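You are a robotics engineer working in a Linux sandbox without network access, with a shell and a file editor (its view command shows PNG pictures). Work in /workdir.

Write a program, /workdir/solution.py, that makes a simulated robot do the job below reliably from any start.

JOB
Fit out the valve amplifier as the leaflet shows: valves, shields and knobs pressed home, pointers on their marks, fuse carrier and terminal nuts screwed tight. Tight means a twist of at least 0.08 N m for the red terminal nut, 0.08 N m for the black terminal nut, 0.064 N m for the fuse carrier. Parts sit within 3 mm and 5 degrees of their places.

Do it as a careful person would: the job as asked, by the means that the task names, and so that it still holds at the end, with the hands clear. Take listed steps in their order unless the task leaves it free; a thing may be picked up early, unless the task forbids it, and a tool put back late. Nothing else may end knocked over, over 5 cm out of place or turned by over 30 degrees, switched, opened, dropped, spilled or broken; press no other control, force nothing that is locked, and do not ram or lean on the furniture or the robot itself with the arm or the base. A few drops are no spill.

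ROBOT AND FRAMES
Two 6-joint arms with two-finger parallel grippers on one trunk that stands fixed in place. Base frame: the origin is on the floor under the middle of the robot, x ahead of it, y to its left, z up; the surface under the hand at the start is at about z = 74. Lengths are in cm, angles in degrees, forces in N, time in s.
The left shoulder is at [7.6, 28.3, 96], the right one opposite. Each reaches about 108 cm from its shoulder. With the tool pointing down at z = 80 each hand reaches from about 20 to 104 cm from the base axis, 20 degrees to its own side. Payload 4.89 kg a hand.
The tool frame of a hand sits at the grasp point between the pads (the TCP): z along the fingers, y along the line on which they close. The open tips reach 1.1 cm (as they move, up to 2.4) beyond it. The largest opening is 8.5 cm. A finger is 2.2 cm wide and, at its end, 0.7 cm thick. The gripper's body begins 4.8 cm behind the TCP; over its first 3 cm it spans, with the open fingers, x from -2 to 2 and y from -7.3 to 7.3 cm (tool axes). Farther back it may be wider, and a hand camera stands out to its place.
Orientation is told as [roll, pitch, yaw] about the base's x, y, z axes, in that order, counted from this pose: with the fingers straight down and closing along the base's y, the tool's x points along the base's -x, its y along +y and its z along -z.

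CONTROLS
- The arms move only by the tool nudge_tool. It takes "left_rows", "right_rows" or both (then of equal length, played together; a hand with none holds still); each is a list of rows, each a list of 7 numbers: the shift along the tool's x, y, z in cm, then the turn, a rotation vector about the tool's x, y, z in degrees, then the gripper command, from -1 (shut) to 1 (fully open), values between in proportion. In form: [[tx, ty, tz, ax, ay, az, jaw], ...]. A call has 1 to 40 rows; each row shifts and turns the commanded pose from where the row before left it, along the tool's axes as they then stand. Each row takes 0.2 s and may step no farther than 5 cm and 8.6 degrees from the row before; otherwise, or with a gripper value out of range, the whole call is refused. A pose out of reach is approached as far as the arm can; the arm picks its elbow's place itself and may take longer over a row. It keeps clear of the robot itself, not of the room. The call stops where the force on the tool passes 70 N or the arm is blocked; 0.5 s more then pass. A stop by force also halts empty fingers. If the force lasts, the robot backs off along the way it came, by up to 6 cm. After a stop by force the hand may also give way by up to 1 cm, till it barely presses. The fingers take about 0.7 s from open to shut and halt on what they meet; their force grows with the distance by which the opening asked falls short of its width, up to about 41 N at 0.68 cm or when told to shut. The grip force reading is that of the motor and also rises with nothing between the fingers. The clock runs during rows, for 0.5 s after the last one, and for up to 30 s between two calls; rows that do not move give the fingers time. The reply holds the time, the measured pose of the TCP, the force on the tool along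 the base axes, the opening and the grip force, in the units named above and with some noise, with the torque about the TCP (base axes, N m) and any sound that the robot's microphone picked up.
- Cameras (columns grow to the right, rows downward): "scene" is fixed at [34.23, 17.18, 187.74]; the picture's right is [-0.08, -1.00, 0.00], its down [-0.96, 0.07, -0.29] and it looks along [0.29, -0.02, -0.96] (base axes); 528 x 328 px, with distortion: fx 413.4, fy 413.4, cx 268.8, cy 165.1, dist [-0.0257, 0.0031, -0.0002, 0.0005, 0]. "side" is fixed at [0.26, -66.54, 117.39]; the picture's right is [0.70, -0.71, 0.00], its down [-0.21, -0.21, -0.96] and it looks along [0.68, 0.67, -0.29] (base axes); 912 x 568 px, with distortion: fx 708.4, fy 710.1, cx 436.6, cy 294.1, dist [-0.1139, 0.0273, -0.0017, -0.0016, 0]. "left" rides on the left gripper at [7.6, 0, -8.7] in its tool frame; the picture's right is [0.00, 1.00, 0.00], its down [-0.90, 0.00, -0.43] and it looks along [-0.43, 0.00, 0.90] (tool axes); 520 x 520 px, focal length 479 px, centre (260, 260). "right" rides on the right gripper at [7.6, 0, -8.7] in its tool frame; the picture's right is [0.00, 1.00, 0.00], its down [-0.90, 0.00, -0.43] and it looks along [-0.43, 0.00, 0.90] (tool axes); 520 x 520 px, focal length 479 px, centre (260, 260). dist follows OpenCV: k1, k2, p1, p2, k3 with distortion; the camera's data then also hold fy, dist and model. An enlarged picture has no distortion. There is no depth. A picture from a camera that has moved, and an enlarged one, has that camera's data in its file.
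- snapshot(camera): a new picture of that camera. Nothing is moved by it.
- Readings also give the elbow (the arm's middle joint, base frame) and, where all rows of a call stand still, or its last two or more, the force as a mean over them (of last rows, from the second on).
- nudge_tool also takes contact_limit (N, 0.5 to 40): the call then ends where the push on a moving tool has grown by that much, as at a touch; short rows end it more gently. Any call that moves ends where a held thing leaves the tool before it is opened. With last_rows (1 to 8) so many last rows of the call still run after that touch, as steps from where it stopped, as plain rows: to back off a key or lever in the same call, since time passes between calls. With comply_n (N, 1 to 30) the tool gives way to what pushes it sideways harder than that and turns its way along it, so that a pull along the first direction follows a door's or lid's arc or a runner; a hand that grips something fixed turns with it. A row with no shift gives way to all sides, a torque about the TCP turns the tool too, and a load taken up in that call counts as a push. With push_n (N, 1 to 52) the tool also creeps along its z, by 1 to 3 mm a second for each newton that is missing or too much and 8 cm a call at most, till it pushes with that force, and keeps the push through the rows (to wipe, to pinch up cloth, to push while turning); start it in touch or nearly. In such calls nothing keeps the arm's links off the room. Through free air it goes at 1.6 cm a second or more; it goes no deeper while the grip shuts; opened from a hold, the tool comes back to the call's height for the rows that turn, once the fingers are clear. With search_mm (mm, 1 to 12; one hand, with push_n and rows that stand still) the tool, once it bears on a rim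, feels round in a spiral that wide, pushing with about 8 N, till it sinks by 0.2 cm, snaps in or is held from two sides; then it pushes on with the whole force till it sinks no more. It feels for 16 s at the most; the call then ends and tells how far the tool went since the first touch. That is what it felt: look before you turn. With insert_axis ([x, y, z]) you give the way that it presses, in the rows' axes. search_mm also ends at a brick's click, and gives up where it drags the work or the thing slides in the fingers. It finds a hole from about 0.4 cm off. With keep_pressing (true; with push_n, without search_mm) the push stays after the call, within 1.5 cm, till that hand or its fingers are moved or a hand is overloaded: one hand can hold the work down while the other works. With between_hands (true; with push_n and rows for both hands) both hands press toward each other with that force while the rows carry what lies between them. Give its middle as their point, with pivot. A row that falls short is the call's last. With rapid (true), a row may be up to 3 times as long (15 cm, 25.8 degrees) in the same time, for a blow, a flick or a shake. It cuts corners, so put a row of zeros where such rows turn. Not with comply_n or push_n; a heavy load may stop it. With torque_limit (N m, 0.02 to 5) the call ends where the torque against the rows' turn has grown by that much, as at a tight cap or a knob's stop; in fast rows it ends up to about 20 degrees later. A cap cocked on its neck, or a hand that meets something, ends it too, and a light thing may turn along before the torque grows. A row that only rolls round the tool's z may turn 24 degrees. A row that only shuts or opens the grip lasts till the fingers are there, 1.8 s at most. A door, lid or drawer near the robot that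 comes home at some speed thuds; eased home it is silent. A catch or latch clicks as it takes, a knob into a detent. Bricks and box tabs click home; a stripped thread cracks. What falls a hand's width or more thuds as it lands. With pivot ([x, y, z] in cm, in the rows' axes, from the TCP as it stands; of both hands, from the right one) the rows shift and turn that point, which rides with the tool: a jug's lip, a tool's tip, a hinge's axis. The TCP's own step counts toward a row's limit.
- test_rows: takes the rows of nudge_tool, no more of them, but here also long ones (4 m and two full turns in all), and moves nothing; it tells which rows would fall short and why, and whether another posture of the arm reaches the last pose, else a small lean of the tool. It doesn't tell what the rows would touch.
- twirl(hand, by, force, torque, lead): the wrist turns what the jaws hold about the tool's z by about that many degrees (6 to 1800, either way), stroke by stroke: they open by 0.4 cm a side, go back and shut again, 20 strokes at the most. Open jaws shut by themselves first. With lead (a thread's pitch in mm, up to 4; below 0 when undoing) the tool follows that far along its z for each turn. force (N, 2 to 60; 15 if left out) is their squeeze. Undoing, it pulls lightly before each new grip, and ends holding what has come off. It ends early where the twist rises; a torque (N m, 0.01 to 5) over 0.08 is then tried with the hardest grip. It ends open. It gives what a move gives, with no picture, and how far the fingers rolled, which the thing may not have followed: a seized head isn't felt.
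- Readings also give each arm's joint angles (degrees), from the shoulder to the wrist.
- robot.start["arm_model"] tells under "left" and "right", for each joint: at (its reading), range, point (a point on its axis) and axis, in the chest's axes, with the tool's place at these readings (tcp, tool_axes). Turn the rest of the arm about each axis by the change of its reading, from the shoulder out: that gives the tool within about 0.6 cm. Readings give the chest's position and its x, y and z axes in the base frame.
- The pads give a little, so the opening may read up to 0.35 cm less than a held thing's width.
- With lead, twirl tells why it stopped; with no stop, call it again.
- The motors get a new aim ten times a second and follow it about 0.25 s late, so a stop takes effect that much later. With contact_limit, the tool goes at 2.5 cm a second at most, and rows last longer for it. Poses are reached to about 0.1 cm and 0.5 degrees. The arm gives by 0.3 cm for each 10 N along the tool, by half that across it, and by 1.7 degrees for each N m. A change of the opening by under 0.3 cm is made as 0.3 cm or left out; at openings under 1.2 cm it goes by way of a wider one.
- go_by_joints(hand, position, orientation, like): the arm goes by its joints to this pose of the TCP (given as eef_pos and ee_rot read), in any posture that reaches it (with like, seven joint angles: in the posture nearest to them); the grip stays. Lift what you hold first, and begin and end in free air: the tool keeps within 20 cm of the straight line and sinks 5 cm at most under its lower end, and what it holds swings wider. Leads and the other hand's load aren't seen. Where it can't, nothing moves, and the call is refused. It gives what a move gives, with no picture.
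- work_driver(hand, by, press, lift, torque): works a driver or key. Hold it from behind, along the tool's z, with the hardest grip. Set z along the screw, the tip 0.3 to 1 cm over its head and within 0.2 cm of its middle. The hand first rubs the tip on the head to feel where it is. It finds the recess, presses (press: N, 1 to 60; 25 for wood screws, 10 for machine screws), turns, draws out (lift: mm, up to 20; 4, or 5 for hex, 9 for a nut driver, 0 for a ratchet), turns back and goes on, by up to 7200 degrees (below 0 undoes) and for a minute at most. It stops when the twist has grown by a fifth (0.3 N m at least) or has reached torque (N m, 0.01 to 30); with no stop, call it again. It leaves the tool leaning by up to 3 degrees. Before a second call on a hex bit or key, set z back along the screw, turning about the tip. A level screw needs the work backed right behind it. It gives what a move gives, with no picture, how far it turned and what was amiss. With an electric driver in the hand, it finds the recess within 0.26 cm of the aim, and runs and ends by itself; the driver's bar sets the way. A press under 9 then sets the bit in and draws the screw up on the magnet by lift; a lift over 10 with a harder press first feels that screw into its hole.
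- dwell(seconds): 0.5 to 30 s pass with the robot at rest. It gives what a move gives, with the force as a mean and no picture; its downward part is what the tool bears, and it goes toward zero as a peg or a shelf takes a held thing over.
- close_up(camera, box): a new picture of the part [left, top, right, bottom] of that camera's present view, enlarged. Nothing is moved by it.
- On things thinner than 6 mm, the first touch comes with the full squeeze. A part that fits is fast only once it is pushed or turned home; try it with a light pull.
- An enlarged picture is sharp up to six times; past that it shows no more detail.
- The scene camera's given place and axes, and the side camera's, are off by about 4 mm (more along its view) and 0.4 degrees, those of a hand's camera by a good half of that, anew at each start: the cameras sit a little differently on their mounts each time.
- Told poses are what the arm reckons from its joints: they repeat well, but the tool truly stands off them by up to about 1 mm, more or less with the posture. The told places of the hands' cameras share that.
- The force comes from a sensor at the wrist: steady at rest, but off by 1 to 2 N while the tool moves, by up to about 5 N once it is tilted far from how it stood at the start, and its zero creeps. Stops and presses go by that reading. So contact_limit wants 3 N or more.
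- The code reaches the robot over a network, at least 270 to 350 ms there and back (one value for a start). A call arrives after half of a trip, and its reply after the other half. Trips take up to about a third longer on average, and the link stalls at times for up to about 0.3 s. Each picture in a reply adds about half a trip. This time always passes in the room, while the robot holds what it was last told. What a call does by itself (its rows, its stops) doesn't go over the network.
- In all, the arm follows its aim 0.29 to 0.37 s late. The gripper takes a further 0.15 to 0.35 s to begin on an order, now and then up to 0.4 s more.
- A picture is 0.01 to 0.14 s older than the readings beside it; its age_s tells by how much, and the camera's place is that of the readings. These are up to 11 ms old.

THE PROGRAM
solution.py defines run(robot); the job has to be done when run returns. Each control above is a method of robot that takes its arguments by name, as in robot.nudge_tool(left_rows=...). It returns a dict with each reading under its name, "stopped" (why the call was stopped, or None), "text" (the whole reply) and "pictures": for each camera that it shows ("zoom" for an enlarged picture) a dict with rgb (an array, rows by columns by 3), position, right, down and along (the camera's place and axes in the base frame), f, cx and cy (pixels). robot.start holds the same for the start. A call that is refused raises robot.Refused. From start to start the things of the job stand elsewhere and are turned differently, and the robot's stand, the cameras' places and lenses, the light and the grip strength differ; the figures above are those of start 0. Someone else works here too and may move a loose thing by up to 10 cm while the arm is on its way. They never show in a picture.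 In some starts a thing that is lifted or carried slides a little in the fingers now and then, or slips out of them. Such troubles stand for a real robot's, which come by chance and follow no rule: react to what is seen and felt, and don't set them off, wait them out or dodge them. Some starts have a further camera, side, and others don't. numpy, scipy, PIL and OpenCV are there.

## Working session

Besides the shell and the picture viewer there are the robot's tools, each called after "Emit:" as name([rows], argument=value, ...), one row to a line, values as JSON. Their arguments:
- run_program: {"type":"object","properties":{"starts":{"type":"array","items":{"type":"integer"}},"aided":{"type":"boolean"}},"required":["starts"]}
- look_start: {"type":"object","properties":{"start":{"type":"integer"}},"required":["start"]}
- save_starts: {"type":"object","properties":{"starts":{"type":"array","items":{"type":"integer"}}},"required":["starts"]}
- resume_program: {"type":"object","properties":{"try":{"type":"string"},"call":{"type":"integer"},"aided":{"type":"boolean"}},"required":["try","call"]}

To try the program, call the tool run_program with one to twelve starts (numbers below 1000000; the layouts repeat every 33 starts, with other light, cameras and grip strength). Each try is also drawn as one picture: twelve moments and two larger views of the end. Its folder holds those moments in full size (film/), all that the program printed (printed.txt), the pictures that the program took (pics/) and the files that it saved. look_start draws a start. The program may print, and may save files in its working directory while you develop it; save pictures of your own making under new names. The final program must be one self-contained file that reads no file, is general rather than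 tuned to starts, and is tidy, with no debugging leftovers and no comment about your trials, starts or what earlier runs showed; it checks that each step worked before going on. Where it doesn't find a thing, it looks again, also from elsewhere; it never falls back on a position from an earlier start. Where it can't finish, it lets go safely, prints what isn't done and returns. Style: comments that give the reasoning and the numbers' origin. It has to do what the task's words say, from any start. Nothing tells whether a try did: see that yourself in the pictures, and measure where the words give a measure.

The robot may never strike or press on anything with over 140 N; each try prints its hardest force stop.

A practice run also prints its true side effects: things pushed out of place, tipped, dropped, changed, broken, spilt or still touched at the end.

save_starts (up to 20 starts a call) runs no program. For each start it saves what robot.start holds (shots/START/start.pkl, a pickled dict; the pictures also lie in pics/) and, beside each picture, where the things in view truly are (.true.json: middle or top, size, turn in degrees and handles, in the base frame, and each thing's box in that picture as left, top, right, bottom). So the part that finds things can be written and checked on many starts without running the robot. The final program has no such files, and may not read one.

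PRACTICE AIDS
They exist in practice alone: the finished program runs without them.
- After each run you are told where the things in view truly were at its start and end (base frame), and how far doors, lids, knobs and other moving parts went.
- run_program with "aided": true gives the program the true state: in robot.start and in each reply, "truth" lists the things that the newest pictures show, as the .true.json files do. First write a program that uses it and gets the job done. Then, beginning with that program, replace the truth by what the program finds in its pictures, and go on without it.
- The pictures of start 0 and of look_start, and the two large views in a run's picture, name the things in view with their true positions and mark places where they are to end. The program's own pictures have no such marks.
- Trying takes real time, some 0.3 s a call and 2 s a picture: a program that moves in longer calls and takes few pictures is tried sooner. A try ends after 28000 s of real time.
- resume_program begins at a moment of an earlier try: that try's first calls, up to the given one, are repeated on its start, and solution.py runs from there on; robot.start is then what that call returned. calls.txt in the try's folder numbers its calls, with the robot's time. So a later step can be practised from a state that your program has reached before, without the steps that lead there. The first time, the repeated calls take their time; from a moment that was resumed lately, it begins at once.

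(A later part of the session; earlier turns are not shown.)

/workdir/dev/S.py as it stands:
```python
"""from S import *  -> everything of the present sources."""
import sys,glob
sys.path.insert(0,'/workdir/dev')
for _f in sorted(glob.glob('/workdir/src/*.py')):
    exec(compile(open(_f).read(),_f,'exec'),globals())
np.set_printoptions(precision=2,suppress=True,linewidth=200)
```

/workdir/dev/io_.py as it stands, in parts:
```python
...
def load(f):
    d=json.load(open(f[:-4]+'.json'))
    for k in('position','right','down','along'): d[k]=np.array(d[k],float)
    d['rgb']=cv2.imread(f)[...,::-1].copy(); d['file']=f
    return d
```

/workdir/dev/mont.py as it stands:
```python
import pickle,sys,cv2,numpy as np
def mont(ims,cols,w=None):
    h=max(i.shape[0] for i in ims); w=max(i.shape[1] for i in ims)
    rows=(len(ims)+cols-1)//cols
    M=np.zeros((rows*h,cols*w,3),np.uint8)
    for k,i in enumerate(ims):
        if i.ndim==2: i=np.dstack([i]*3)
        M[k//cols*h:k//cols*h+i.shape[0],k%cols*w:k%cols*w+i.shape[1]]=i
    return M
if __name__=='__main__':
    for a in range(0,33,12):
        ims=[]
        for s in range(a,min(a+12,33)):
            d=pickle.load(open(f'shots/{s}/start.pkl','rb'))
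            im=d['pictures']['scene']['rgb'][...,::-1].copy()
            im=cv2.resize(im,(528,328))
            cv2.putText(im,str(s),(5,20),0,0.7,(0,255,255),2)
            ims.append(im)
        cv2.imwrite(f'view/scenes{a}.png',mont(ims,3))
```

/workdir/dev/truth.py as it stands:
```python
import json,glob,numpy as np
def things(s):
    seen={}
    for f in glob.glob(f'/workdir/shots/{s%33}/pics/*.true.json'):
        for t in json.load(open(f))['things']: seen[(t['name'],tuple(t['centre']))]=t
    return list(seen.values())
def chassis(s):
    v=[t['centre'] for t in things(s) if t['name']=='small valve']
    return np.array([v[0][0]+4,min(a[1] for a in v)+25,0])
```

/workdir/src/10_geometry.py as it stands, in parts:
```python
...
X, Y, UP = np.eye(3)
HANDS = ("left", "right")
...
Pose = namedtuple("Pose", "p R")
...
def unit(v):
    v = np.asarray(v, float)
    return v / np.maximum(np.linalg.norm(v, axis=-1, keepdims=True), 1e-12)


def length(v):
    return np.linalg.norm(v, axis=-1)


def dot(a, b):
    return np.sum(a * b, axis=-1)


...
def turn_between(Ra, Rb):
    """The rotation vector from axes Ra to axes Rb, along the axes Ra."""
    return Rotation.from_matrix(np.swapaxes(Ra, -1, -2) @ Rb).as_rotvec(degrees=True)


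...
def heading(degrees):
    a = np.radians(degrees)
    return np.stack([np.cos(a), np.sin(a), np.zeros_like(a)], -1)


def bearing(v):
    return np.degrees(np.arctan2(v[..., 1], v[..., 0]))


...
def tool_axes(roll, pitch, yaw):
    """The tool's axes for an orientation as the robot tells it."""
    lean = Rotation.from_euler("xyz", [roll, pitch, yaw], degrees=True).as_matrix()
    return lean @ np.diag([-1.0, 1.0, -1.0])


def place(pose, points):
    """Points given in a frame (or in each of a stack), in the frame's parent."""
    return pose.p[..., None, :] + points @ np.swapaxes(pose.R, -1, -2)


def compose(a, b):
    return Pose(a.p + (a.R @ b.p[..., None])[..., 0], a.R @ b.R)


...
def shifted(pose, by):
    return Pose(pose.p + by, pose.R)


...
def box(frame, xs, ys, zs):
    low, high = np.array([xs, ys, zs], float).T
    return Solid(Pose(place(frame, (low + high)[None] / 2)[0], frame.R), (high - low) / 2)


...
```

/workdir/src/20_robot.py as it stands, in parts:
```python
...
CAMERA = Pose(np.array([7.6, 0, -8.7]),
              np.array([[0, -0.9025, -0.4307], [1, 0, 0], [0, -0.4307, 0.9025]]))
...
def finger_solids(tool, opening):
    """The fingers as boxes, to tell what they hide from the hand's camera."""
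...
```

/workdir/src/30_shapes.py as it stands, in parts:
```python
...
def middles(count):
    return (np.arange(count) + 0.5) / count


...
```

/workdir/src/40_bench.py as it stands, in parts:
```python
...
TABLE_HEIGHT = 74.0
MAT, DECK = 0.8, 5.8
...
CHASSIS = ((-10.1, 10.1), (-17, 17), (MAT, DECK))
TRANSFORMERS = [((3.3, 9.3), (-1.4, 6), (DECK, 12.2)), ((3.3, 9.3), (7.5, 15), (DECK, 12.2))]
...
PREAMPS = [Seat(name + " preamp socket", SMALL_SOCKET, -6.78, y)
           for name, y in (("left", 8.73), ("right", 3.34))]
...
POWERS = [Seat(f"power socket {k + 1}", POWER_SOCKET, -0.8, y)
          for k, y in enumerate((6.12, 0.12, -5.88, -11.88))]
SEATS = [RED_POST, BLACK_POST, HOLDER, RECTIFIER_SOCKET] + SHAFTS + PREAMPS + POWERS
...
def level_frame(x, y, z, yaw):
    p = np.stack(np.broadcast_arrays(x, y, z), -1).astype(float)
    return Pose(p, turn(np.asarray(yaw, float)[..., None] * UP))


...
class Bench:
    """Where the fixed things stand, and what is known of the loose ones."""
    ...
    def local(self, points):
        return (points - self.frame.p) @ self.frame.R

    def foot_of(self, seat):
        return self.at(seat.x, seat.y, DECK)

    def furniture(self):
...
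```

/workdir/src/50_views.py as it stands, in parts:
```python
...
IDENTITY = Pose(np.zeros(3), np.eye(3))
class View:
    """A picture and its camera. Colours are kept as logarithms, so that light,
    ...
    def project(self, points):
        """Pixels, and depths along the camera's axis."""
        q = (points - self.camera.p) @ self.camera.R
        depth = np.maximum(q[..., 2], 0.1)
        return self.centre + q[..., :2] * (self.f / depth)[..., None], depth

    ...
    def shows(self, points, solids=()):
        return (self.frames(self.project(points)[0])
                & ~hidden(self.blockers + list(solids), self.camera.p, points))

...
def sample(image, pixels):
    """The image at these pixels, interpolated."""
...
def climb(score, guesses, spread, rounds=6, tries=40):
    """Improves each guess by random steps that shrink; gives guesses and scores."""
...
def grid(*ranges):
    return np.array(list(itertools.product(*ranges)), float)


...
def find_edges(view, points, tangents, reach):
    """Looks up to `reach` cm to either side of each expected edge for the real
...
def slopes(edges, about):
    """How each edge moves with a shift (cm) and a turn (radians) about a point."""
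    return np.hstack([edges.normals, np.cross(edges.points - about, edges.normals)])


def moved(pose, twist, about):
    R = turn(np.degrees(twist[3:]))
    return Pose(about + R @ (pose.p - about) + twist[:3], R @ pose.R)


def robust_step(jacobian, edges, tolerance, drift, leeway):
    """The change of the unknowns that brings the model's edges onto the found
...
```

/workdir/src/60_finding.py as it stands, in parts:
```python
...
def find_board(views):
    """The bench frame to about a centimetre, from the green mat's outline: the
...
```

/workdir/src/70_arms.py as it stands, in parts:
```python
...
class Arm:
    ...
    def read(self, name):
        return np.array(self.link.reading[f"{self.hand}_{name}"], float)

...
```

View /workdir/view/a.png

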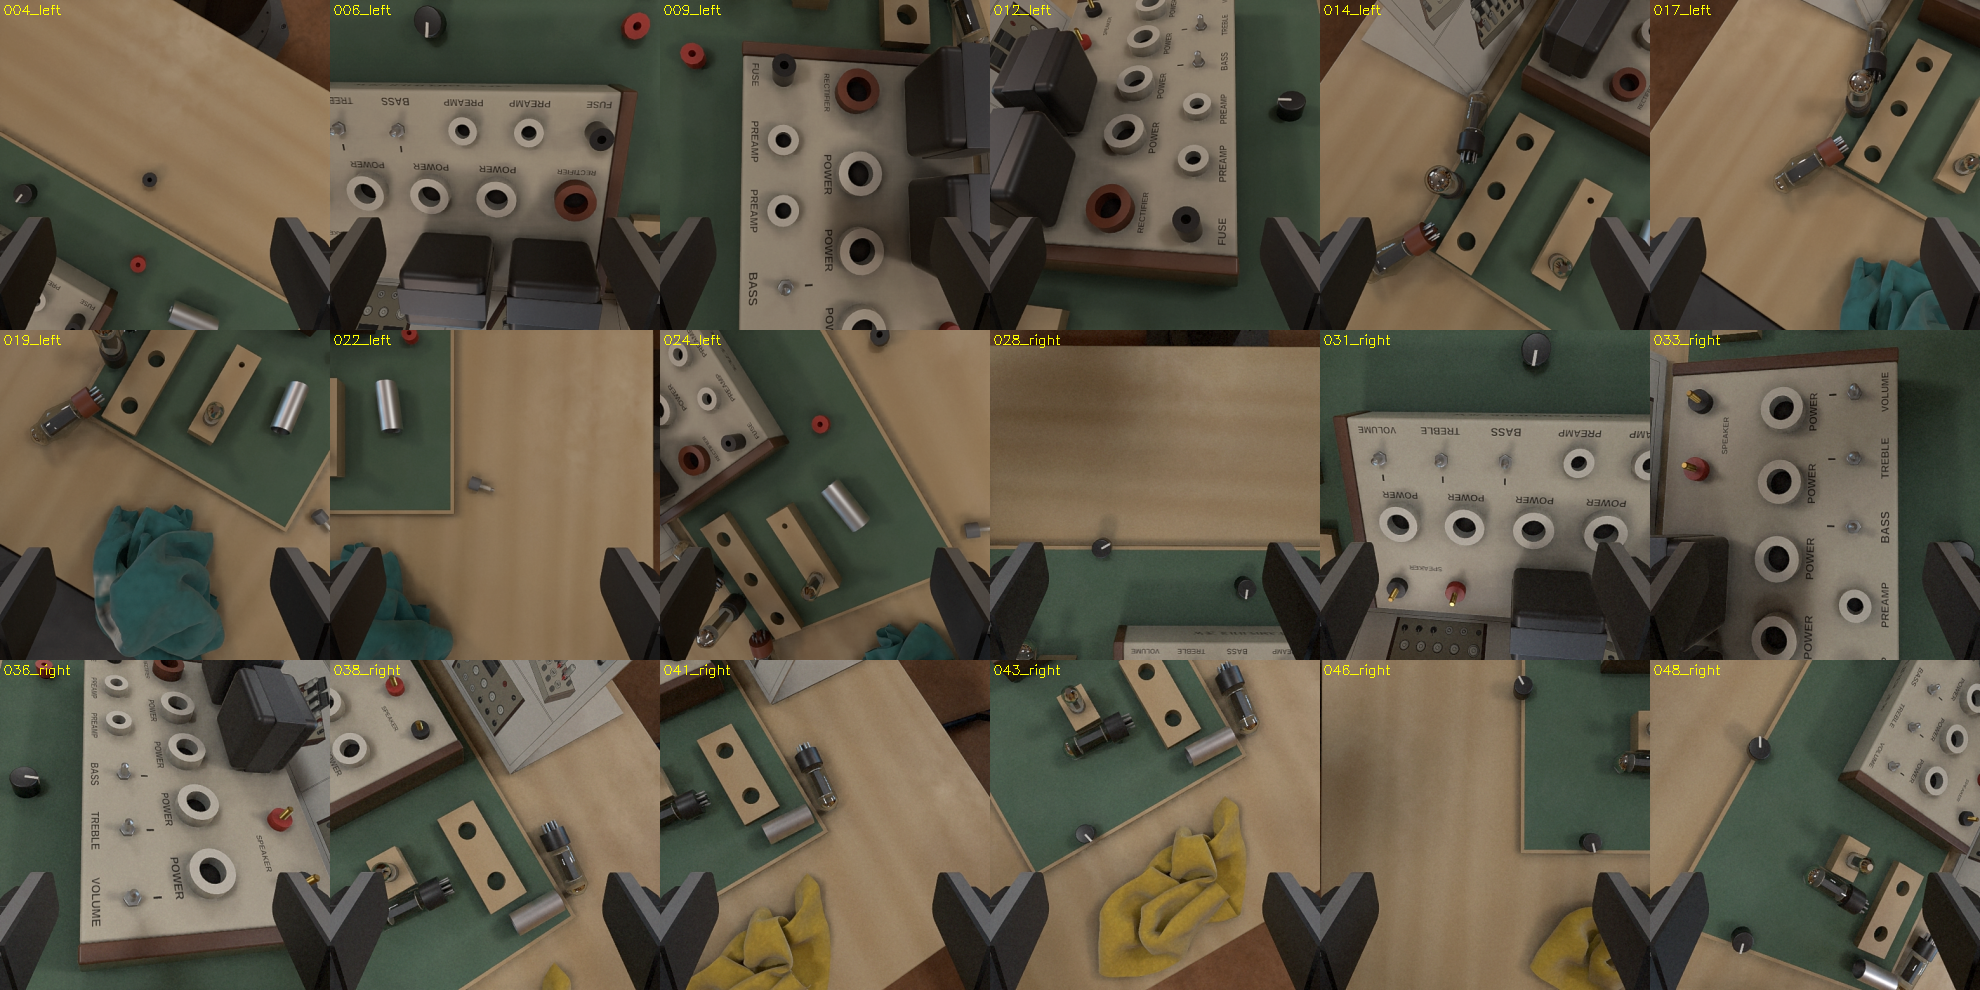

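```bash
cd /workdir; cat >> src/60_finding.py <<'EOF'


def find_sockets(bench, views):
    """Corrects the bench frame to a few millimetres by the sockets' dark holes in
    their white rings. Gives the mean contrast between the two."""
    sockets = POWERS + PREAMPS
    circle = heading(middles(8) * 360)
    marks = np.array([[a.x, a.y, DECK + a.shape.length] + share * a.shape.radius * circle
                      for share in (0.25, 0.78) for a in sockets]).reshape(-1, 3)
    shown = [view.shows(place(bench.frame, marks)).reshape(2, -1).all(0) for view in views]

    def score(guesses):
        x, y, yaw = guesses.T
        points = place(level_frame(x, y, TABLE_HEIGHT, yaw), marks)
        total = 0
        for view, seen in zip(views, shown):
            hole, ring = np.split(sample(view.colour[..., 1], view.project(points)[0]), 2, -1)
            total = total + np.clip(ring - hole, -0.5, 0.7) @ seen
        return total / max(np.sum(shown), 40)

    steps = np.arange(-2.8, 2.9, 0.4)
    guesses = [*bench.frame.p[:2], bearing(bench.frame.R[:, 0])] + grid(steps, steps, (-2, 0, 2))
    guesses, scores = climb(score, guesses[np.argsort(-score(guesses))[:2]], (0.3, 0.3, 1))
    x, y, yaw = guesses[scores.argmax()]
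    bench.frame = level_frame(x, y, TABLE_HEIGHT, yaw)
    return scores.max()


def seat_edges(bench, view, seats, reach, solids):
    """The edges of these seats, where none of the solids hides them."""
    points, tangents, seen = map(np.concatenate, zip(*(
        seat.shape.edges(bench.foot_of(seat), bench.frame.R[:, 2], view.camera.p) for seat in seats)))
    edges = find_edges(view, points, tangents, reach)
    return edges._replace(strengths=edges.strengths * (seen & view.shows(points, solids)))


def calibrate(bench, views):
    """Fits the bench frame and the mounts of the hands' cameras together to the
    edges of the seats. Seen from several sides they can't stand in for each other.
    Gives the mounts."""
    # The leeways are the data sheet's: the bench, each mount, each posture's own error.
    leeway = [2, 2, 0.3, 1e-4, 1e-4, 0.05] + 2 * ([0.2] * 3 + [0.004] * 3) + [0.04] * 3 * len(views)
    drift = np.zeros(len(leeway))
    for reach in (0.45, 0.35, 0.25, 0.15, 0.1, 0.1):
        mounts = {hand: moved(IDENTITY, drift[6 * k + 6:6 * k + 12], np.zeros(3))
                  for k, hand in enumerate(HANDS)}
        solids, found, jacobian = bench.furniture(), [], []
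        for k, view in enumerate(views):
            own, mount = slice(18 + 3 * k, 21 + 3 * k), 6 + 6 * HANDS.index(view.source)
            view.camera = shifted(compose(view.told, mounts[view.source]), drift[own])
            found.append(seat_edges(bench, view, SEATS, reach, solids))
            block = np.zeros((len(found[-1].points), len(leeway)))
            block[:, :6] = slopes(found[-1], bench.frame.p)
            block[:, mount:mount + 6] = -slopes(found[-1], view.camera.p) @ np.kron(np.eye(2), view.camera.R)
            block[:, own] = -found[-1].normals
            jacobian.append(block)
        step = robust_step(np.vstack(jacobian), found, 0.5 * reach, drift, leeway)
        bench.frame = moved(bench.frame, step[:6], bench.frame.p)
        drift += step
    return mounts
EOF
cat > dev/D.py <<'EOF'
from S import *
import pickle, time, os
from truth import things, chassis
from mont import mont
def survey(run):
    """views of a logged run, with the told tool pose and opening"""
    log=pickle.load(open(run+'/log.pkl','rb')); files=sorted(f for f in glob.glob(run+'/pics/*.png') if '/000_' not in f)
    out=[]; rd=None; k=0
    for c,a,r,*_ in log:
        if 'left_eef_pos' in r and c not in('snapshot','close_up'): rd=r
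        for name,p in r['pictures'].items():
            p=dict(p); p['rgb']=cv2.imread(files[k])[...,::-1]; h=a['camera']
            if h in HANDS:
                tool=Pose(np.array(rd[h+'_eef_pos']),tool_axes(*rd[h+'_ee_rot'])); o=min(rd[h+'_grip_width'],8.5)
                v=View(p,h,finger_solids(tool,o)); v.tool=tool; v.opening=o; v.reply=r; v.before=rd
            else: v=View(p,h)
            v.rgb=p['rgb']; v.file=files[k]; out.append(v); k+=1
    return out
def startno(run): return int(run.split('start')[-1])
def start_scene(s):
    st=pickle.load(open(f'/workdir/shots/{s%33}/start.pkl','rb')); return View(st['pictures']['scene'],'scene')
def draw(view,items,scale=2,gamma=1.3,crop=None):
    im=cv2.resize((255*(view.rgb[...,::-1]/255.)**(1/gamma)).astype(np.uint8),None,fx=scale,fy=scale,interpolation=cv2.INTER_CUBIC)
    for pts,col in items:
        for u,v in (view.project(pts.reshape(-1,3))[0]+0.5)*scale-0.5:
            if abs(u)<1e4 and abs(v)<1e4: cv2.circle(im,(int(u*16),int(v*16)),12,col,-1,cv2.LINE_AA,4)
    if crop is not None:
        c,w=crop; (u,v),d=view.project(c); h=w/2*view.f/d*scale
        M=np.array([[200/h,0,200-(u+.5)*scale*200/h],[0,200/h,200-(v+.5)*scale*200/h]]); im=cv2.warpAffine(im,M,(400,400),flags=cv2.INTER_AREA)
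    return im
EOF
cat > dev/t5.py <<'EOF'
from D import *
for run in sorted(glob.glob('runs/008_*'),key=startno):
    s=startno(run); V=[v for v in survey(run) if v.source in HANDS]
    b=Bench(find_board([start_scene(s)])[0]); t=time.time()
    C=[V[i] for i in(1,2,3,10,11,12)]
    sc=find_sockets(b,C); p0=b.frame.p-chassis(s)
    m=calibrate(b,C)
    off=np.array([v.camera.p-compose(v.told,m[v.source]).p for v in C])
    e=[seat_edges(b,v,SEATS,0.1,b.furniture()) for v in C]
    o=np.concatenate([a.offsets[a.strengths>0.02] for a in e])
    print(s,round(sc,2),p0[:2],b.frame.p-chassis(s),round(bearing(b.frame.R[:,0]),2),*[(m[h].p,turn_between(np.eye(3),m[h].R)) for h in HANDS],off.std(0),len(o),round(np.median(abs(o)),3),round(time.time()-t,1))
EOF
python dev/t5.py | sed 's/array//g'; python - <<'EOF'
import pickle
L=pickle.load(open('/workdir/runs/008_start7/log.pkl','rb'))
print([ (l[0],round(l[3],1)) for l in L[:14]]); print(L[3][2].keys(), L[3][2]['text'][:300])
EOF
```

```text
0 0.7 [-0.25 -0.04] [-0.06  0.02 73.97] -0.21 (([-0.05,  0.01,  0.3 ]), ([0.22, 0.15, 0.28])) (([ 0.09,  0.21, -0.27]), ([ 0.11, -0.2 ,  0.4 ])) [0.05 0.01 0.02] 1924 0.028 0.2
1 0.68 [-0.11 -0.09] [-0.03 -0.02 73.94] 0.06 (([-0.02,  0.03, -0.14]), ([-0.01, -0.09, -0.14])) (([ 0.3,  0.2, -0.1]), ([ 0.35, -0.05,  0.3 ])) [0.01 0.01 0.02] 1954 0.027 0.3
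2 0.58 [0.01 0.11] [-0.19  0.07 74.13] 0.49 (([ 0.14,  0.03, -0.15]), ([ 0.41,  0.24, -0.14])) (([-0.03,  0.06, -0.04]), ([-0.04, -0.3 , -0.41])) [0.07 0.08 0.04] 1705 0.033 0.3
3 0.69 [-0.1  -0.04] [-0.03 -0.04 74.09] -0.15 (([-0.02, -0.02, -0.45]), ([0.08, 0.23, 0.26])) (([-0.05, -0.01,  0.3 ]), ([ 0.2 , -0.29,  0.19])) [0.03 0.04 0.02] 1958 0.027 0.2
4 0.63 [ 0.02 -0.1 ] [ 0.05 -0.02 74.01] -0.2 (([ 0.1 , -0.03,  0.1 ]), ([ 0.19, -0.  ,  0.18])) (([ 0.1 , -0.24,  0.  ]), ([ 0.21, -0.13,  0.16])) [0.03 0.02 0.02] 1873 0.025 0.2
5 0.69 [0.02 0.14] [-0.07  0.17 74.14] -0.0 (([ 0.07, -0.19,  0.32]), ([0.26, 0.18, 0.05])) (([0.11, 0.13, 0.03]), ([ 0.23, -0.03,  0.19])) [0.03 0.03 0.02] 1898 0.033 0.3
6 0.7 [0.05 0.11] [ 0.07  0.14 74.06] 0.23 (([-0.  , -0.07, -0.08]), ([ 0.25, -0.02, -0.23])) (([ 0.1 ,  0.22, -0.18]), ([ 0.13, -0.07, -0.03])) [0.02 0.02 0.01] 1934 0.03 0.3
7 0.7 [-0.07  0.22] [ 0.04  0.13 73.99] 0.33 (([ 0.04, -0.1 ,  0.27]), ([ 0.09,  0.15, -0.31])) (([0.06, 0.1 , 0.3 ]), ([ 0.24, -0.13, -0.37])) [0.03 0.03 0.02] 1903 0.023 0.2
8 0.69 [0.11 0.14] [ 0.11  0.1  74.01] 0.15 (([0.21, 0.1 , 0.01]), ([ 0.07,  0.12, -0.05])) (([ 0.07, -0.08,  0.35]), ([ 0.18, -0.01, -0.23])) [0.02 0.04 0.01] 1946 0.022 0.3
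9 0.7 [-0.1   0.26] [-0.01  0.12 74.06] 0.26 (([ 0.09, -0.01,  0.34]), ([ 0.26, -0.04, -0.13])) (([0.15, 0.19, 0.28]), ([ 0.12, -0.05,  0.01])) [0.02 0.02 0.01] 1953 0.02 0.2
10 0.69 [-0.03 -0.23] [ 0.09 -0.03 73.96] -0.09 (([0.01, 0.1 , 0.21]), ([ 0.07, -0.14,  0.23])) (([ 0.  , -0.02,  0.02]), ([0.25, 0.12, 0.08])) [0.03 0.05 0.01] 1905 0.024 0.3
11 0.62 [ 0.02 -0.07] [ 0.13 -0.03 73.9 ] 0.11 (([-0.04, -0.18, -0.11]), ([-0.11, -0.14, -0.07])) (([0.27, 0.02, 0.15]), ([0.37, 0.06, 0.04])) [0.04 0.04 0.02] 1955 0.027 0.3
[('nudge_tool', 2.8), ('nudge_tool', 2.5), ('snapshot', 1.6), ('nudge_tool', 2.1), ('snapshot', 1.0), ('nudge_tool', 3.8), ('snapshot', 3.2), ('nudge_tool', 7.1), ('snapshot', 1.8), ('nudge_tool', 2.3), ('snapshot', 1.2), ('nudge_tool', 2.2), ('snapshot', 1.8), ('nudge_tool', 2.1)]
dict_keys(['stopped', 'text', 't', 'left_eef_pos', 'left_ee_rot', 'left_ft_force', 'left_torque', 'left_grip_width', 'left_grasp_force', 'left_joint angles', 'left_elbow', 'right_eef_pos', 'right_ee_rot', 'right_ft_force', 'right_torque', 'right_grip_width', 'right_grasp_force', 'right_joint angles', 'right_elbow', "left joints allow a turn about the tool's z of", 'chest position', 'chest axes', 'pictures']) t: 8.3
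left_eef_pos: [76.65, 0.54, 95.68]
left_ee_rot: [-6.0, 4.1, -0.7]
left_ft_force: [-0.3, 0.2, -0.5]
left_torque: [-0.06, -0.04, -0.01]
left_grip_width: 8.53
left_grasp_force: 0.2
left_joint angles: [18.9, 49.1, 0.0, 46.5, 93.5, 83.0, 18.3]
left_elbow: [36.19, 30.88, 123.78]
right_eef_pos: [37.
```

```bash
cd /workdir; cat > dev/ba2.py <<'EOF'
from D import *
import scipy.sparse as sp
from scipy.sparse.linalg import spsolve
P=dict(pr=1.72,ph=1.37,pi=0.99,sr=1.17,sh=1.08,si=0.58,fr=.89,fh=2.35,fi=.32,tr=.95,th=.8,ur=.27,uh=2.4,ar=.3,ah=1.5,at=1.8,ai=.1,deck=5.8,
 rx=6.75,ry=-7.1,bx=6.75,by=-13.1,hx=-6.77,hy=14.14,ax=-6.6,a0=-13.1,a1=-7.8,a2=-2.4,sx=-6.78,s0=8.73,s1=3.34,px=-.8,cy=12.92,p0=6.12,p1=.12,p2=-5.88,p3=-11.88,
 m0=-20,m1=12,m2=-40.5,m3=40.5,mz=.8,k0=3.5,k1=8.5,k2=20,k3=40,k4=-35,k5=-22,kz=2.2,l0=-5.8,l1=-2.2,l2=23.5,l3=36,l4=-27.5,l5=-22.5,lz=3.0,d0=-10.0,d2=-15.7,d3=15.7)
if os.path.exists('dev/ba2.pkl'): P.update(pickle.load(open('dev/ba2.pkl','rb')))
names=list(P)
def model(p,counts=None):
    globals().update({'_'+k:v for k,v in p.items()})
    ring=lambda r,h,i:[('c',h,r),('c',h,i)]
    items=[(_px,y,ring(_pr,_ph,_pi)) for y in(_cy,_p0,_p1,_p2,_p3)]+[(_sx,y,ring(_sr,_sh,_si)) for y in(_s0,_s1)]
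    items+=[(_hx,_hy,ring(_fr,_fh,_fi)+[('f',.3,_fh-.2,_fr),('b',0,_fr)])]
    items+=[(x,y,[('c',_th,_tr),('b',0,_tr),('f',_th+.5,_uh-.2,_ur),('c',_uh,_ur)]) for x,y in((_rx,_ry),(_bx,_by))]
    items+=[(_ax,y,[('f',.8,1.5,_ar),('c',_at,_ai)]) for y in(_a0,_a1,_a2)]
    rect=lambda x0,x1,y0,y1,z:[((x0,y0,z),(x0,y1,z)),((x1,y0,z),(x1,y1,z)),((x0,y0,z),(x1,y0,z)),((x0,y1,z),(x1,y1,z))]
    lines=rect(_m0,_m1,_m2,_m3,_mz)+rect(_k0,_k1,_k2,_k3,_kz)+rect(_k0,_k1,_k4,_k5,_kz)+rect(_l0,_l1,_l2,_l3,_lz)+rect(_l0,_l1,_l4,_l5,_lz)+[((_d0,-15,_deck),(_d0,15,_deck)),((-9,_d2,_deck),(9,_d2,_deck)),((-9,_d3,_deck),(2,_d3,_deck))]
    return items,lines
A=middles(16)*360; HA=heading(A); HB=heading(A+90); HF=heading(middles(8)*140-70)
def pts(p,eye):
    items,lines=model(p); Q=[];T=[]
    for x,y,es in items:
        c=np.array([x,y,p['deck']]); e=unit((eye-c)*[1,1,0]); l=np.cross(UP,e)
        for k in es:
            if k[0]=='c': Q.append(c+k[1]*UP+k[2]*HA); T.append(HB)
            elif k[0]=='b': d=HF[:,:1]*e+HF[:,1:2]*l; Q.append(c+k[2]*d); T.append(np.cross(UP,d))
            else:
                g=min(k[3]/length((eye-c)[:2]),1)
                for sd in(-1,1): Q.append(c+np.linspace(k[1],k[2],4)[:,None]*UP+k[3]*(g*e+sd*np.sqrt(1-g*g)*l)); T.append(np.tile(UP,(4,1)))
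    for a,b_ in lines:
        a,b_=np.array(a),np.array(b_); n=30 if length(b_-a)>25 else 8
        Q.append(a+(middles(n)*.9+.05)[:,None]*(b_-a)); T.append(np.tile(unit(b_-a),(n,1)))
    return np.vstack(Q),np.vstack(T)
runs=sorted(glob.glob('runs/008_*'),key=startno); VV=[];BB=[];MM=[]
for run in runs:
    s=startno(run); V=[v for v in survey(run) if v.source in HANDS]
    b=Bench(level_frame(*chassis(s)[:2],74,0))
    if 'tool' in sys.argv:
        for v in V: v.told=compose(Pose(np.array(v.reply[v.source+'_eef_pos']),tool_axes(*v.reply[v.source+'_ee_rot'])),CAMERA)
    m=calibrate(b,[V[i] for i in(1,2,3,10,11,12)]); BB.append(Bench(level_frame(*chassis(s)[:2],74,0))); VV.append(V)
    MM.append([np.r_[m[h].p,np.radians(turn_between(np.eye(3),m[h].R))] for h in HANDS])
n0=len(names); n1=n0+12*len(runs); N=n1+6*18*len(runs)
x=np.zeros(N); x[:n0]=[P[k] for k in names]; x[n0:n1]=np.ravel(MM); x0=np.zeros(N); x0[:n0]=x[:n0]
lee=np.r_[np.full(n0,.5),np.tile([.2]*3+[.004]*3,2*len(runs)),np.tile([.05]*3+[.0012]*3,18*len(runs))]
for reach in(.45,.3,.25,.15,.12,.1,.1):
    p=dict(zip(names,x[:n0])); Js=[];Es=[]
    for i,(b,V) in enumerate(zip(BB,VV)):
        sol=[box(b.frame,*[(a+.4,c-.4) for a,c in e]) for e in [CHASSIS]+TRANSFORMERS]
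        for j,v in enumerate(V):
            mi=n0+12*i+6*HANDS.index(v.source); oi=n1+6*(18*i+j)
            v.camera=compose(v.told,moved(IDENTITY,x[mi:mi+6],np.zeros(3))); v.camera=moved(v.camera,x[oi:oi+6],v.tool.p)
            eye=b.local(v.camera.p); Q,T=pts(p,eye); k=v.shows(Q+b.frame.p,sol)
            if k.sum()<5: continue
            e=find_edges(v,Q[k]+b.frame.p,T[k],reach); J=np.zeros((k.sum(),n0+12))
            for c,nm in enumerate(names):
                J[:,c]=dot((pts({**p,nm:p[nm]+1e-3},eye)[0]-Q)[k],e.normals)/1e-3 if reach in(.45,) or not hasattr(v,'dQ') else 0
            J[:,n0:n0+6]=-slopes(e,v.camera.p)@np.kron(np.eye(2),v.camera.R); J[:,n0+6:]=-slopes(e,v.tool.p)
            J=sp.coo_matrix(J); cols=np.r_[np.arange(n0),mi+np.arange(6),oi+np.arange(6)]
            Js.append(sp.csr_matrix((J.data,(J.row,cols[J.col])),shape=(J.shape[0],N))); Es.append(e)
    J=sp.vstack(Js); o,st,px=(np.concatenate([e[k] for e in Es]) for k in(2,3,4)); tr=(st/(st+.03))**2/(px**2+.02**2); d=np.zeros(N)
    for sc in(2,1.4,1,1):
        w=tr/(1+((o-J@d)/(sc*np.maximum(.4*reach,px)))**2)**2; W=J.T@sp.diags(w)
        d=spsolve((W@J+sp.diags(1/lee**2)).tocsc(),W@o-(x-x0)/lee**2)
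    x+=d; print(reach,len(o),np.median(abs((o-J@d)[st>.02])))
print({k:round(float(v),2) for k,v in zip(names,x)})
m=x[n0:n1].reshape(-1,6)*[1,1,1,57.3,57.3,57.3]; print('mount mean',m.mean(0),'sd',m.std(0))
o=x[n1:].reshape(len(runs),18,6)*[1,1,1,57.3,57.3,57.3]; print('own sd',o[:,[1,2,3,10,11,12]].std((0,1)),o[:,[4,8,13,17]].std((0,1)))
pickle.dump(dict(zip(names,x[:n0])),open('dev/ba2.pkl','wb'))
co=np.array([[v.told.p-compose(Pose(np.array(v.reply[v.source+'_eef_pos']),tool_axes(*v.reply[v.source+'_ee_rot'])),CAMERA).p for v in V] for V in VV])
k=[1,2,3,4,8,10,11,12,13,17]
for a in range(3): print('corr',a,np.polyfit(co[:,k,a].ravel(),o[:,k,a].ravel(),1),np.corrcoef(co[:,k,a].ravel(),o[:,k,a].ravel())[0,1])
print(np.hstack([co[0,k],o[0,k]]))
EOF
time python dev/ba2.py
```

```text
0.45 43624 0.015976212354918508
0.3 43575 0.011880743761089815
0.25 43587 0.011173820192556343
0.15 43590 0.010515112501292216
0.12 43590 0.010338904111181501
0.1 43593 0.010329540786476962
0.1 43590 0.010309177302403258
{'pr': 1.76, 'ph': 1.21, 'pi': 0.98, 'sr': 1.19, 'sh': 0.92, 'si': 0.56, 'fr': 0.87, 'fh': 2.21, 'fi': 0.29, 'tr': 0.97, 'th': 0.75, 'ur': 0.19, 'uh': 2.17, 'ar': 0.3, 'ah': 1.5, 'at': 1.57, 'ai': 0.08, 'deck': 5.97, 'rx': 6.83, 'ry': -7.03, 'bx': 6.84, 'by': -13.04, 'hx': -6.78, 'hy': 14.19, 'ax': -6.58, 'a0': -13.27, 'a1': -7.82, 'a2': -2.42, 'sx': -6.78, 's0': 8.79, 's1': 3.38, 'px': -0.77, 'cy': 12.99, 'p0': 6.18, 'p1': 0.18, 'p2': -5.83, 'p3': -11.83, 'm0': -19.96, 'm1': 12.0, 'm2': -40.51, 'm3': 40.45, 'mz': 0.81, 'k0': 3.5, 'k1': 8.57, 'k2': 19.96, 'k3': 40.02, 'k4': -35.06, 'k5': -22.02, 'kz': 2.16, 'l0': -5.8, 'l1': -2.14, 'l2': 23.46, 'l3': 36.01, 'l4': -27.56, 'l5': -22.52, 'lz': 2.97, 'd0': -9.99, 'd2': -15.8, 'd3': 15.76}
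mount mean [ 0.07 -0.02  0.02  0.06 -0.01 -0.01] sd [0.12 0.14 0.24 0.15 0.13 0.12]
own sd [0.07 0.08 0.03 0.05 0.04 0.02] [0.03 0.04 0.02 0.03 0.03 0.02]Traceback (most recent call last):
  File "/workdir/dev/ba2.py", line 69, in <module>
    co=np.array([[v.told.p-compose(Pose(np.array(v.reply[v.source+'_eef_pos']),tool_axes(*v.reply[v.source+'_ee_rot'])),CAMERA).p for v in V] for V in VV])
                                                 ~~~~~~~^^^^^^^^^^^^^^^^^^^^^
KeyError: 'left_eef_pos'

real	2m4.810s
user	2m5.273s
sys	0m0.931s
```

```bash
cd /workdir; python - <<'EOF'
import pickle
L=pickle.load(open('/workdir/runs/008_start7/log.pkl','rb'))
print([(l[0],len(l[2])) for l in L[:8]]); print([l[2]['text'] for l in L if l[0]=='snapshot'][:2])
EOF
sed -i 's/v.reply\[/v.before[/g; s/for reach in(.45,.3,.25,.15,.12,.1,.1)/for reach in(.3,.15,.1)/' dev/ba2.py; sed -i 's/ if reach in(.45,) or not hasattr(v,.dQ.) else 0//' dev/ba2.py; (python dev/ba2.py | cut -c1-200 > /tmp/a.txt &  python dev/ba2.py tool | cut -c1-200 > /tmp/b.txt; wait); cat /tmp/a.txt; grep -v '^ \[' /tmp/b.txt
```

```text
[('nudge_tool', 23), ('nudge_tool', 23), ('snapshot', 4), ('nudge_tool', 23), ('snapshot', 4), ('nudge_tool', 23), ('snapshot', 4), ('nudge_tool', 23)]
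['taken', 'taken']
0.3 43540 0.013912824330429731
0.15 43596 0.01062969364038701
0.1 43592 0.010408043901165488
{'pr': 1.76, 'ph': 1.21, 'pi': 0.98, 'sr': 1.19, 'sh': 0.92, 'si': 0.56, 'fr': 0.87, 'fh': 2.21, 'fi': 0.29, 'tr': 0.97, 'th': 0.75, 'ur': 0.19, 'uh': 2.17, 'ar': 0.3, 'ah': 1.5, 'at': 1.59, 'ai': 0.0
mount mean [ 0.08 -0.02  0.01  0.06 -0.01 -0.01] sd [0.12 0.13 0.24 0.15 0.13 0.12]
own sd [0.07 0.07 0.03 0.04 0.04 0.02] [0.03 0.04 0.02 0.04 0.03 0.01]
corr 0 [-0.54  0.  ] -0.5974072009404434
corr 1 [-0.54 -0.01] -0.6232909299927937
corr 2 [-0.03 -0.  ] -0.04529414357453121
[[ 0.03 -0.06  0.02 -0.01  0.   -0.01  0.    0.    0.01]
 [ 0.   -0.1  -0.04  0.    0.04  0.01 -0.02 -0.02 -0.  ]
 [ 0.02 -0.03 -0.05  0.    0.02 -0.01 -0.04 -0.02  0.  ]
 [ 0.01 -0.08 -0.06 -0.    0.01  0.02 -0.01 -0.01 -0.01]
 [-0.02 -0.02  0.02  0.01 -0.   -0.03 -0.01 -0.   -0.  ]
 [-0.06 -0.1  -0.06  0.14 -0.07  0.06 -0.1  -0.07 -0.04]
 [-0.06 -0.09 -0.03  0.23 -0.01  0.07 -0.06 -0.13  0.01]
 [-0.03 -0.1  -0.06  0.09  0.06  0.   -0.03 -0.05  0.03]
 [-0.1  -0.11 -0.03  0.09  0.01  0.03  0.02 -0.07 -0.02]
 [-0.06 -0.12 -0.03  0.08 -0.01 -0.   -0.04 -0.05 -0.01]]
0.3 43626 0.013563128418967202
0.15 43591 0.010630824068610226
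0.1 43593 0.010406833551985385
{'pr': 1.76, 'ph': 1.21, 'pi': 0.98, 'sr': 1.19, 'sh': 0.92, 'si': 0.56, 'fr': 0.87, 'fh': 2.21, 'fi': 0.29, 'tr': 0.97, 'th': 0.75, 'ur': 0.19, 'uh': 2.17, 'ar': 0.3, 'ah': 1.5, 'at': 1.6, 'ai': 0.08
mount mean [ 0.07  0.01  0.06  0.07 -0.   -0.01] sd [0.11 0.13 0.24 0.15 0.14 0.13]
own sd [0.05 0.05 0.03 0.04 0.04 0.03] [0.03 0.03 0.02 0.03 0.03 0.03]
 ** On entry to DLASCL parameter number  4 had an illegal value
 ** On entry to DLASCL parameter number  4 had an illegal value
 ** On entry to DLASCL parameter number  4 had an illegal value
 ** On entry to DLASCL parameter number  4 had an illegal value
 ** On entry to DLASCL parameter number  5 had an illegal value
 ** On entry to DLASCL parameter number  4 had an illegal value
numpy/lib/_polynomial_impl.py:674: RuntimeWarning: invalid value encountered in divide
  lhs /= scale
Traceback (most recent call last):
  File "/workdir/dev/ba2.py", line 71, in <module>
    for a in range(3): print('corr',a,np.polyfit(co[:,k,a].ravel(),o[:,k,a].ravel(),1),np.corrcoef(co[:,k,a].ravel(),o[:,k,a].ravel())[0,1])
                                      ~~~~~~~~~~^^^^^^^^^^^^^^^^^^^^^^^^^^^^^^^^^^^^^^
numpy.linalg.LinAlgError: SVD did not converge in Linear Least Squares
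```

```bash
cd /workdir; python - <<'EOF'
s=open('dev/ba2.py').read()
s=s.replace("""    if 'tool' in sys.argv:
        for v in V: v.told=compose(Pose(np.array(v.before[v.source+'_eef_pos']),tool_axes(*v.before[v.source+'_ee_rot'])),CAMERA)""",
"""    for v in V:
        v.co=v.told.p-compose(v.tool,CAMERA).p; v.told=shifted(v.told,-float(sys.argv[1])*v.co)""")
a=s.index("co=np.array"); b=s.index("k=[1,2,3,4")
s=s[:a]+"co=np.array([[v.co for v in V] for V in VV])\n"+s[b:]
s=s.replace("print(np.hstack([co[0,k],o[0,k]]))","").replace("print({k:round","if 0: print({k:round")
s=s.replace("for c,nm in enumerate(names):","for c,nm in enumerate([]):")
open('dev/ba3.py','w').write(s)
EOF
for a in 0.5 0.75 1.0; do python dev/ba3.py $a | tail -6; done
```

```text
0.1 43601 0.010253961150638898
mount mean [ 0.07 -0.01  0.04  0.06 -0.01 -0.01] sd [0.11 0.13 0.24 0.14 0.14 0.12]
own sd [0.05 0.06 0.03 0.04 0.04 0.02] [0.03 0.03 0.02 0.03 0.02 0.01]
corr 0 [-0.25 -0.01] -0.36002112417060483
corr 1 [-0.22  0.  ] -0.3372720644053569
corr 2 [0.18 0.  ] 0.2699439717683141
0.1 43600 0.010218906292468318
mount mean [ 0.07 -0.01  0.05  0.06 -0.01 -0.01] sd [0.11 0.13 0.24 0.14 0.14 0.12]
own sd [0.05 0.05 0.03 0.04 0.03 0.02] [0.02 0.03 0.02 0.03 0.02 0.01]
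corr 0 [-0.11 -0.01] -0.16689009188973597
corr 1 [-0.06  0.  ] -0.09733711289441346
corr 2 [0.29 0.  ] 0.42107658581744134
0.1 43603 0.010226344310497027
mount mean [ 0.07  0.    0.05  0.06 -0.   -0.01] sd [0.11 0.13 0.24 0.14 0.14 0.12]
own sd [0.05 0.05 0.03 0.04 0.03 0.02] [0.03 0.03 0.02 0.03 0.03 0.01]
corr 0 [ 0.04 -0.01] 0.05801408646897658
corr 1 [0.1 0. ] 0.1703253869049275
corr 2 [0.4  0.01] 0.5329777137674211
```

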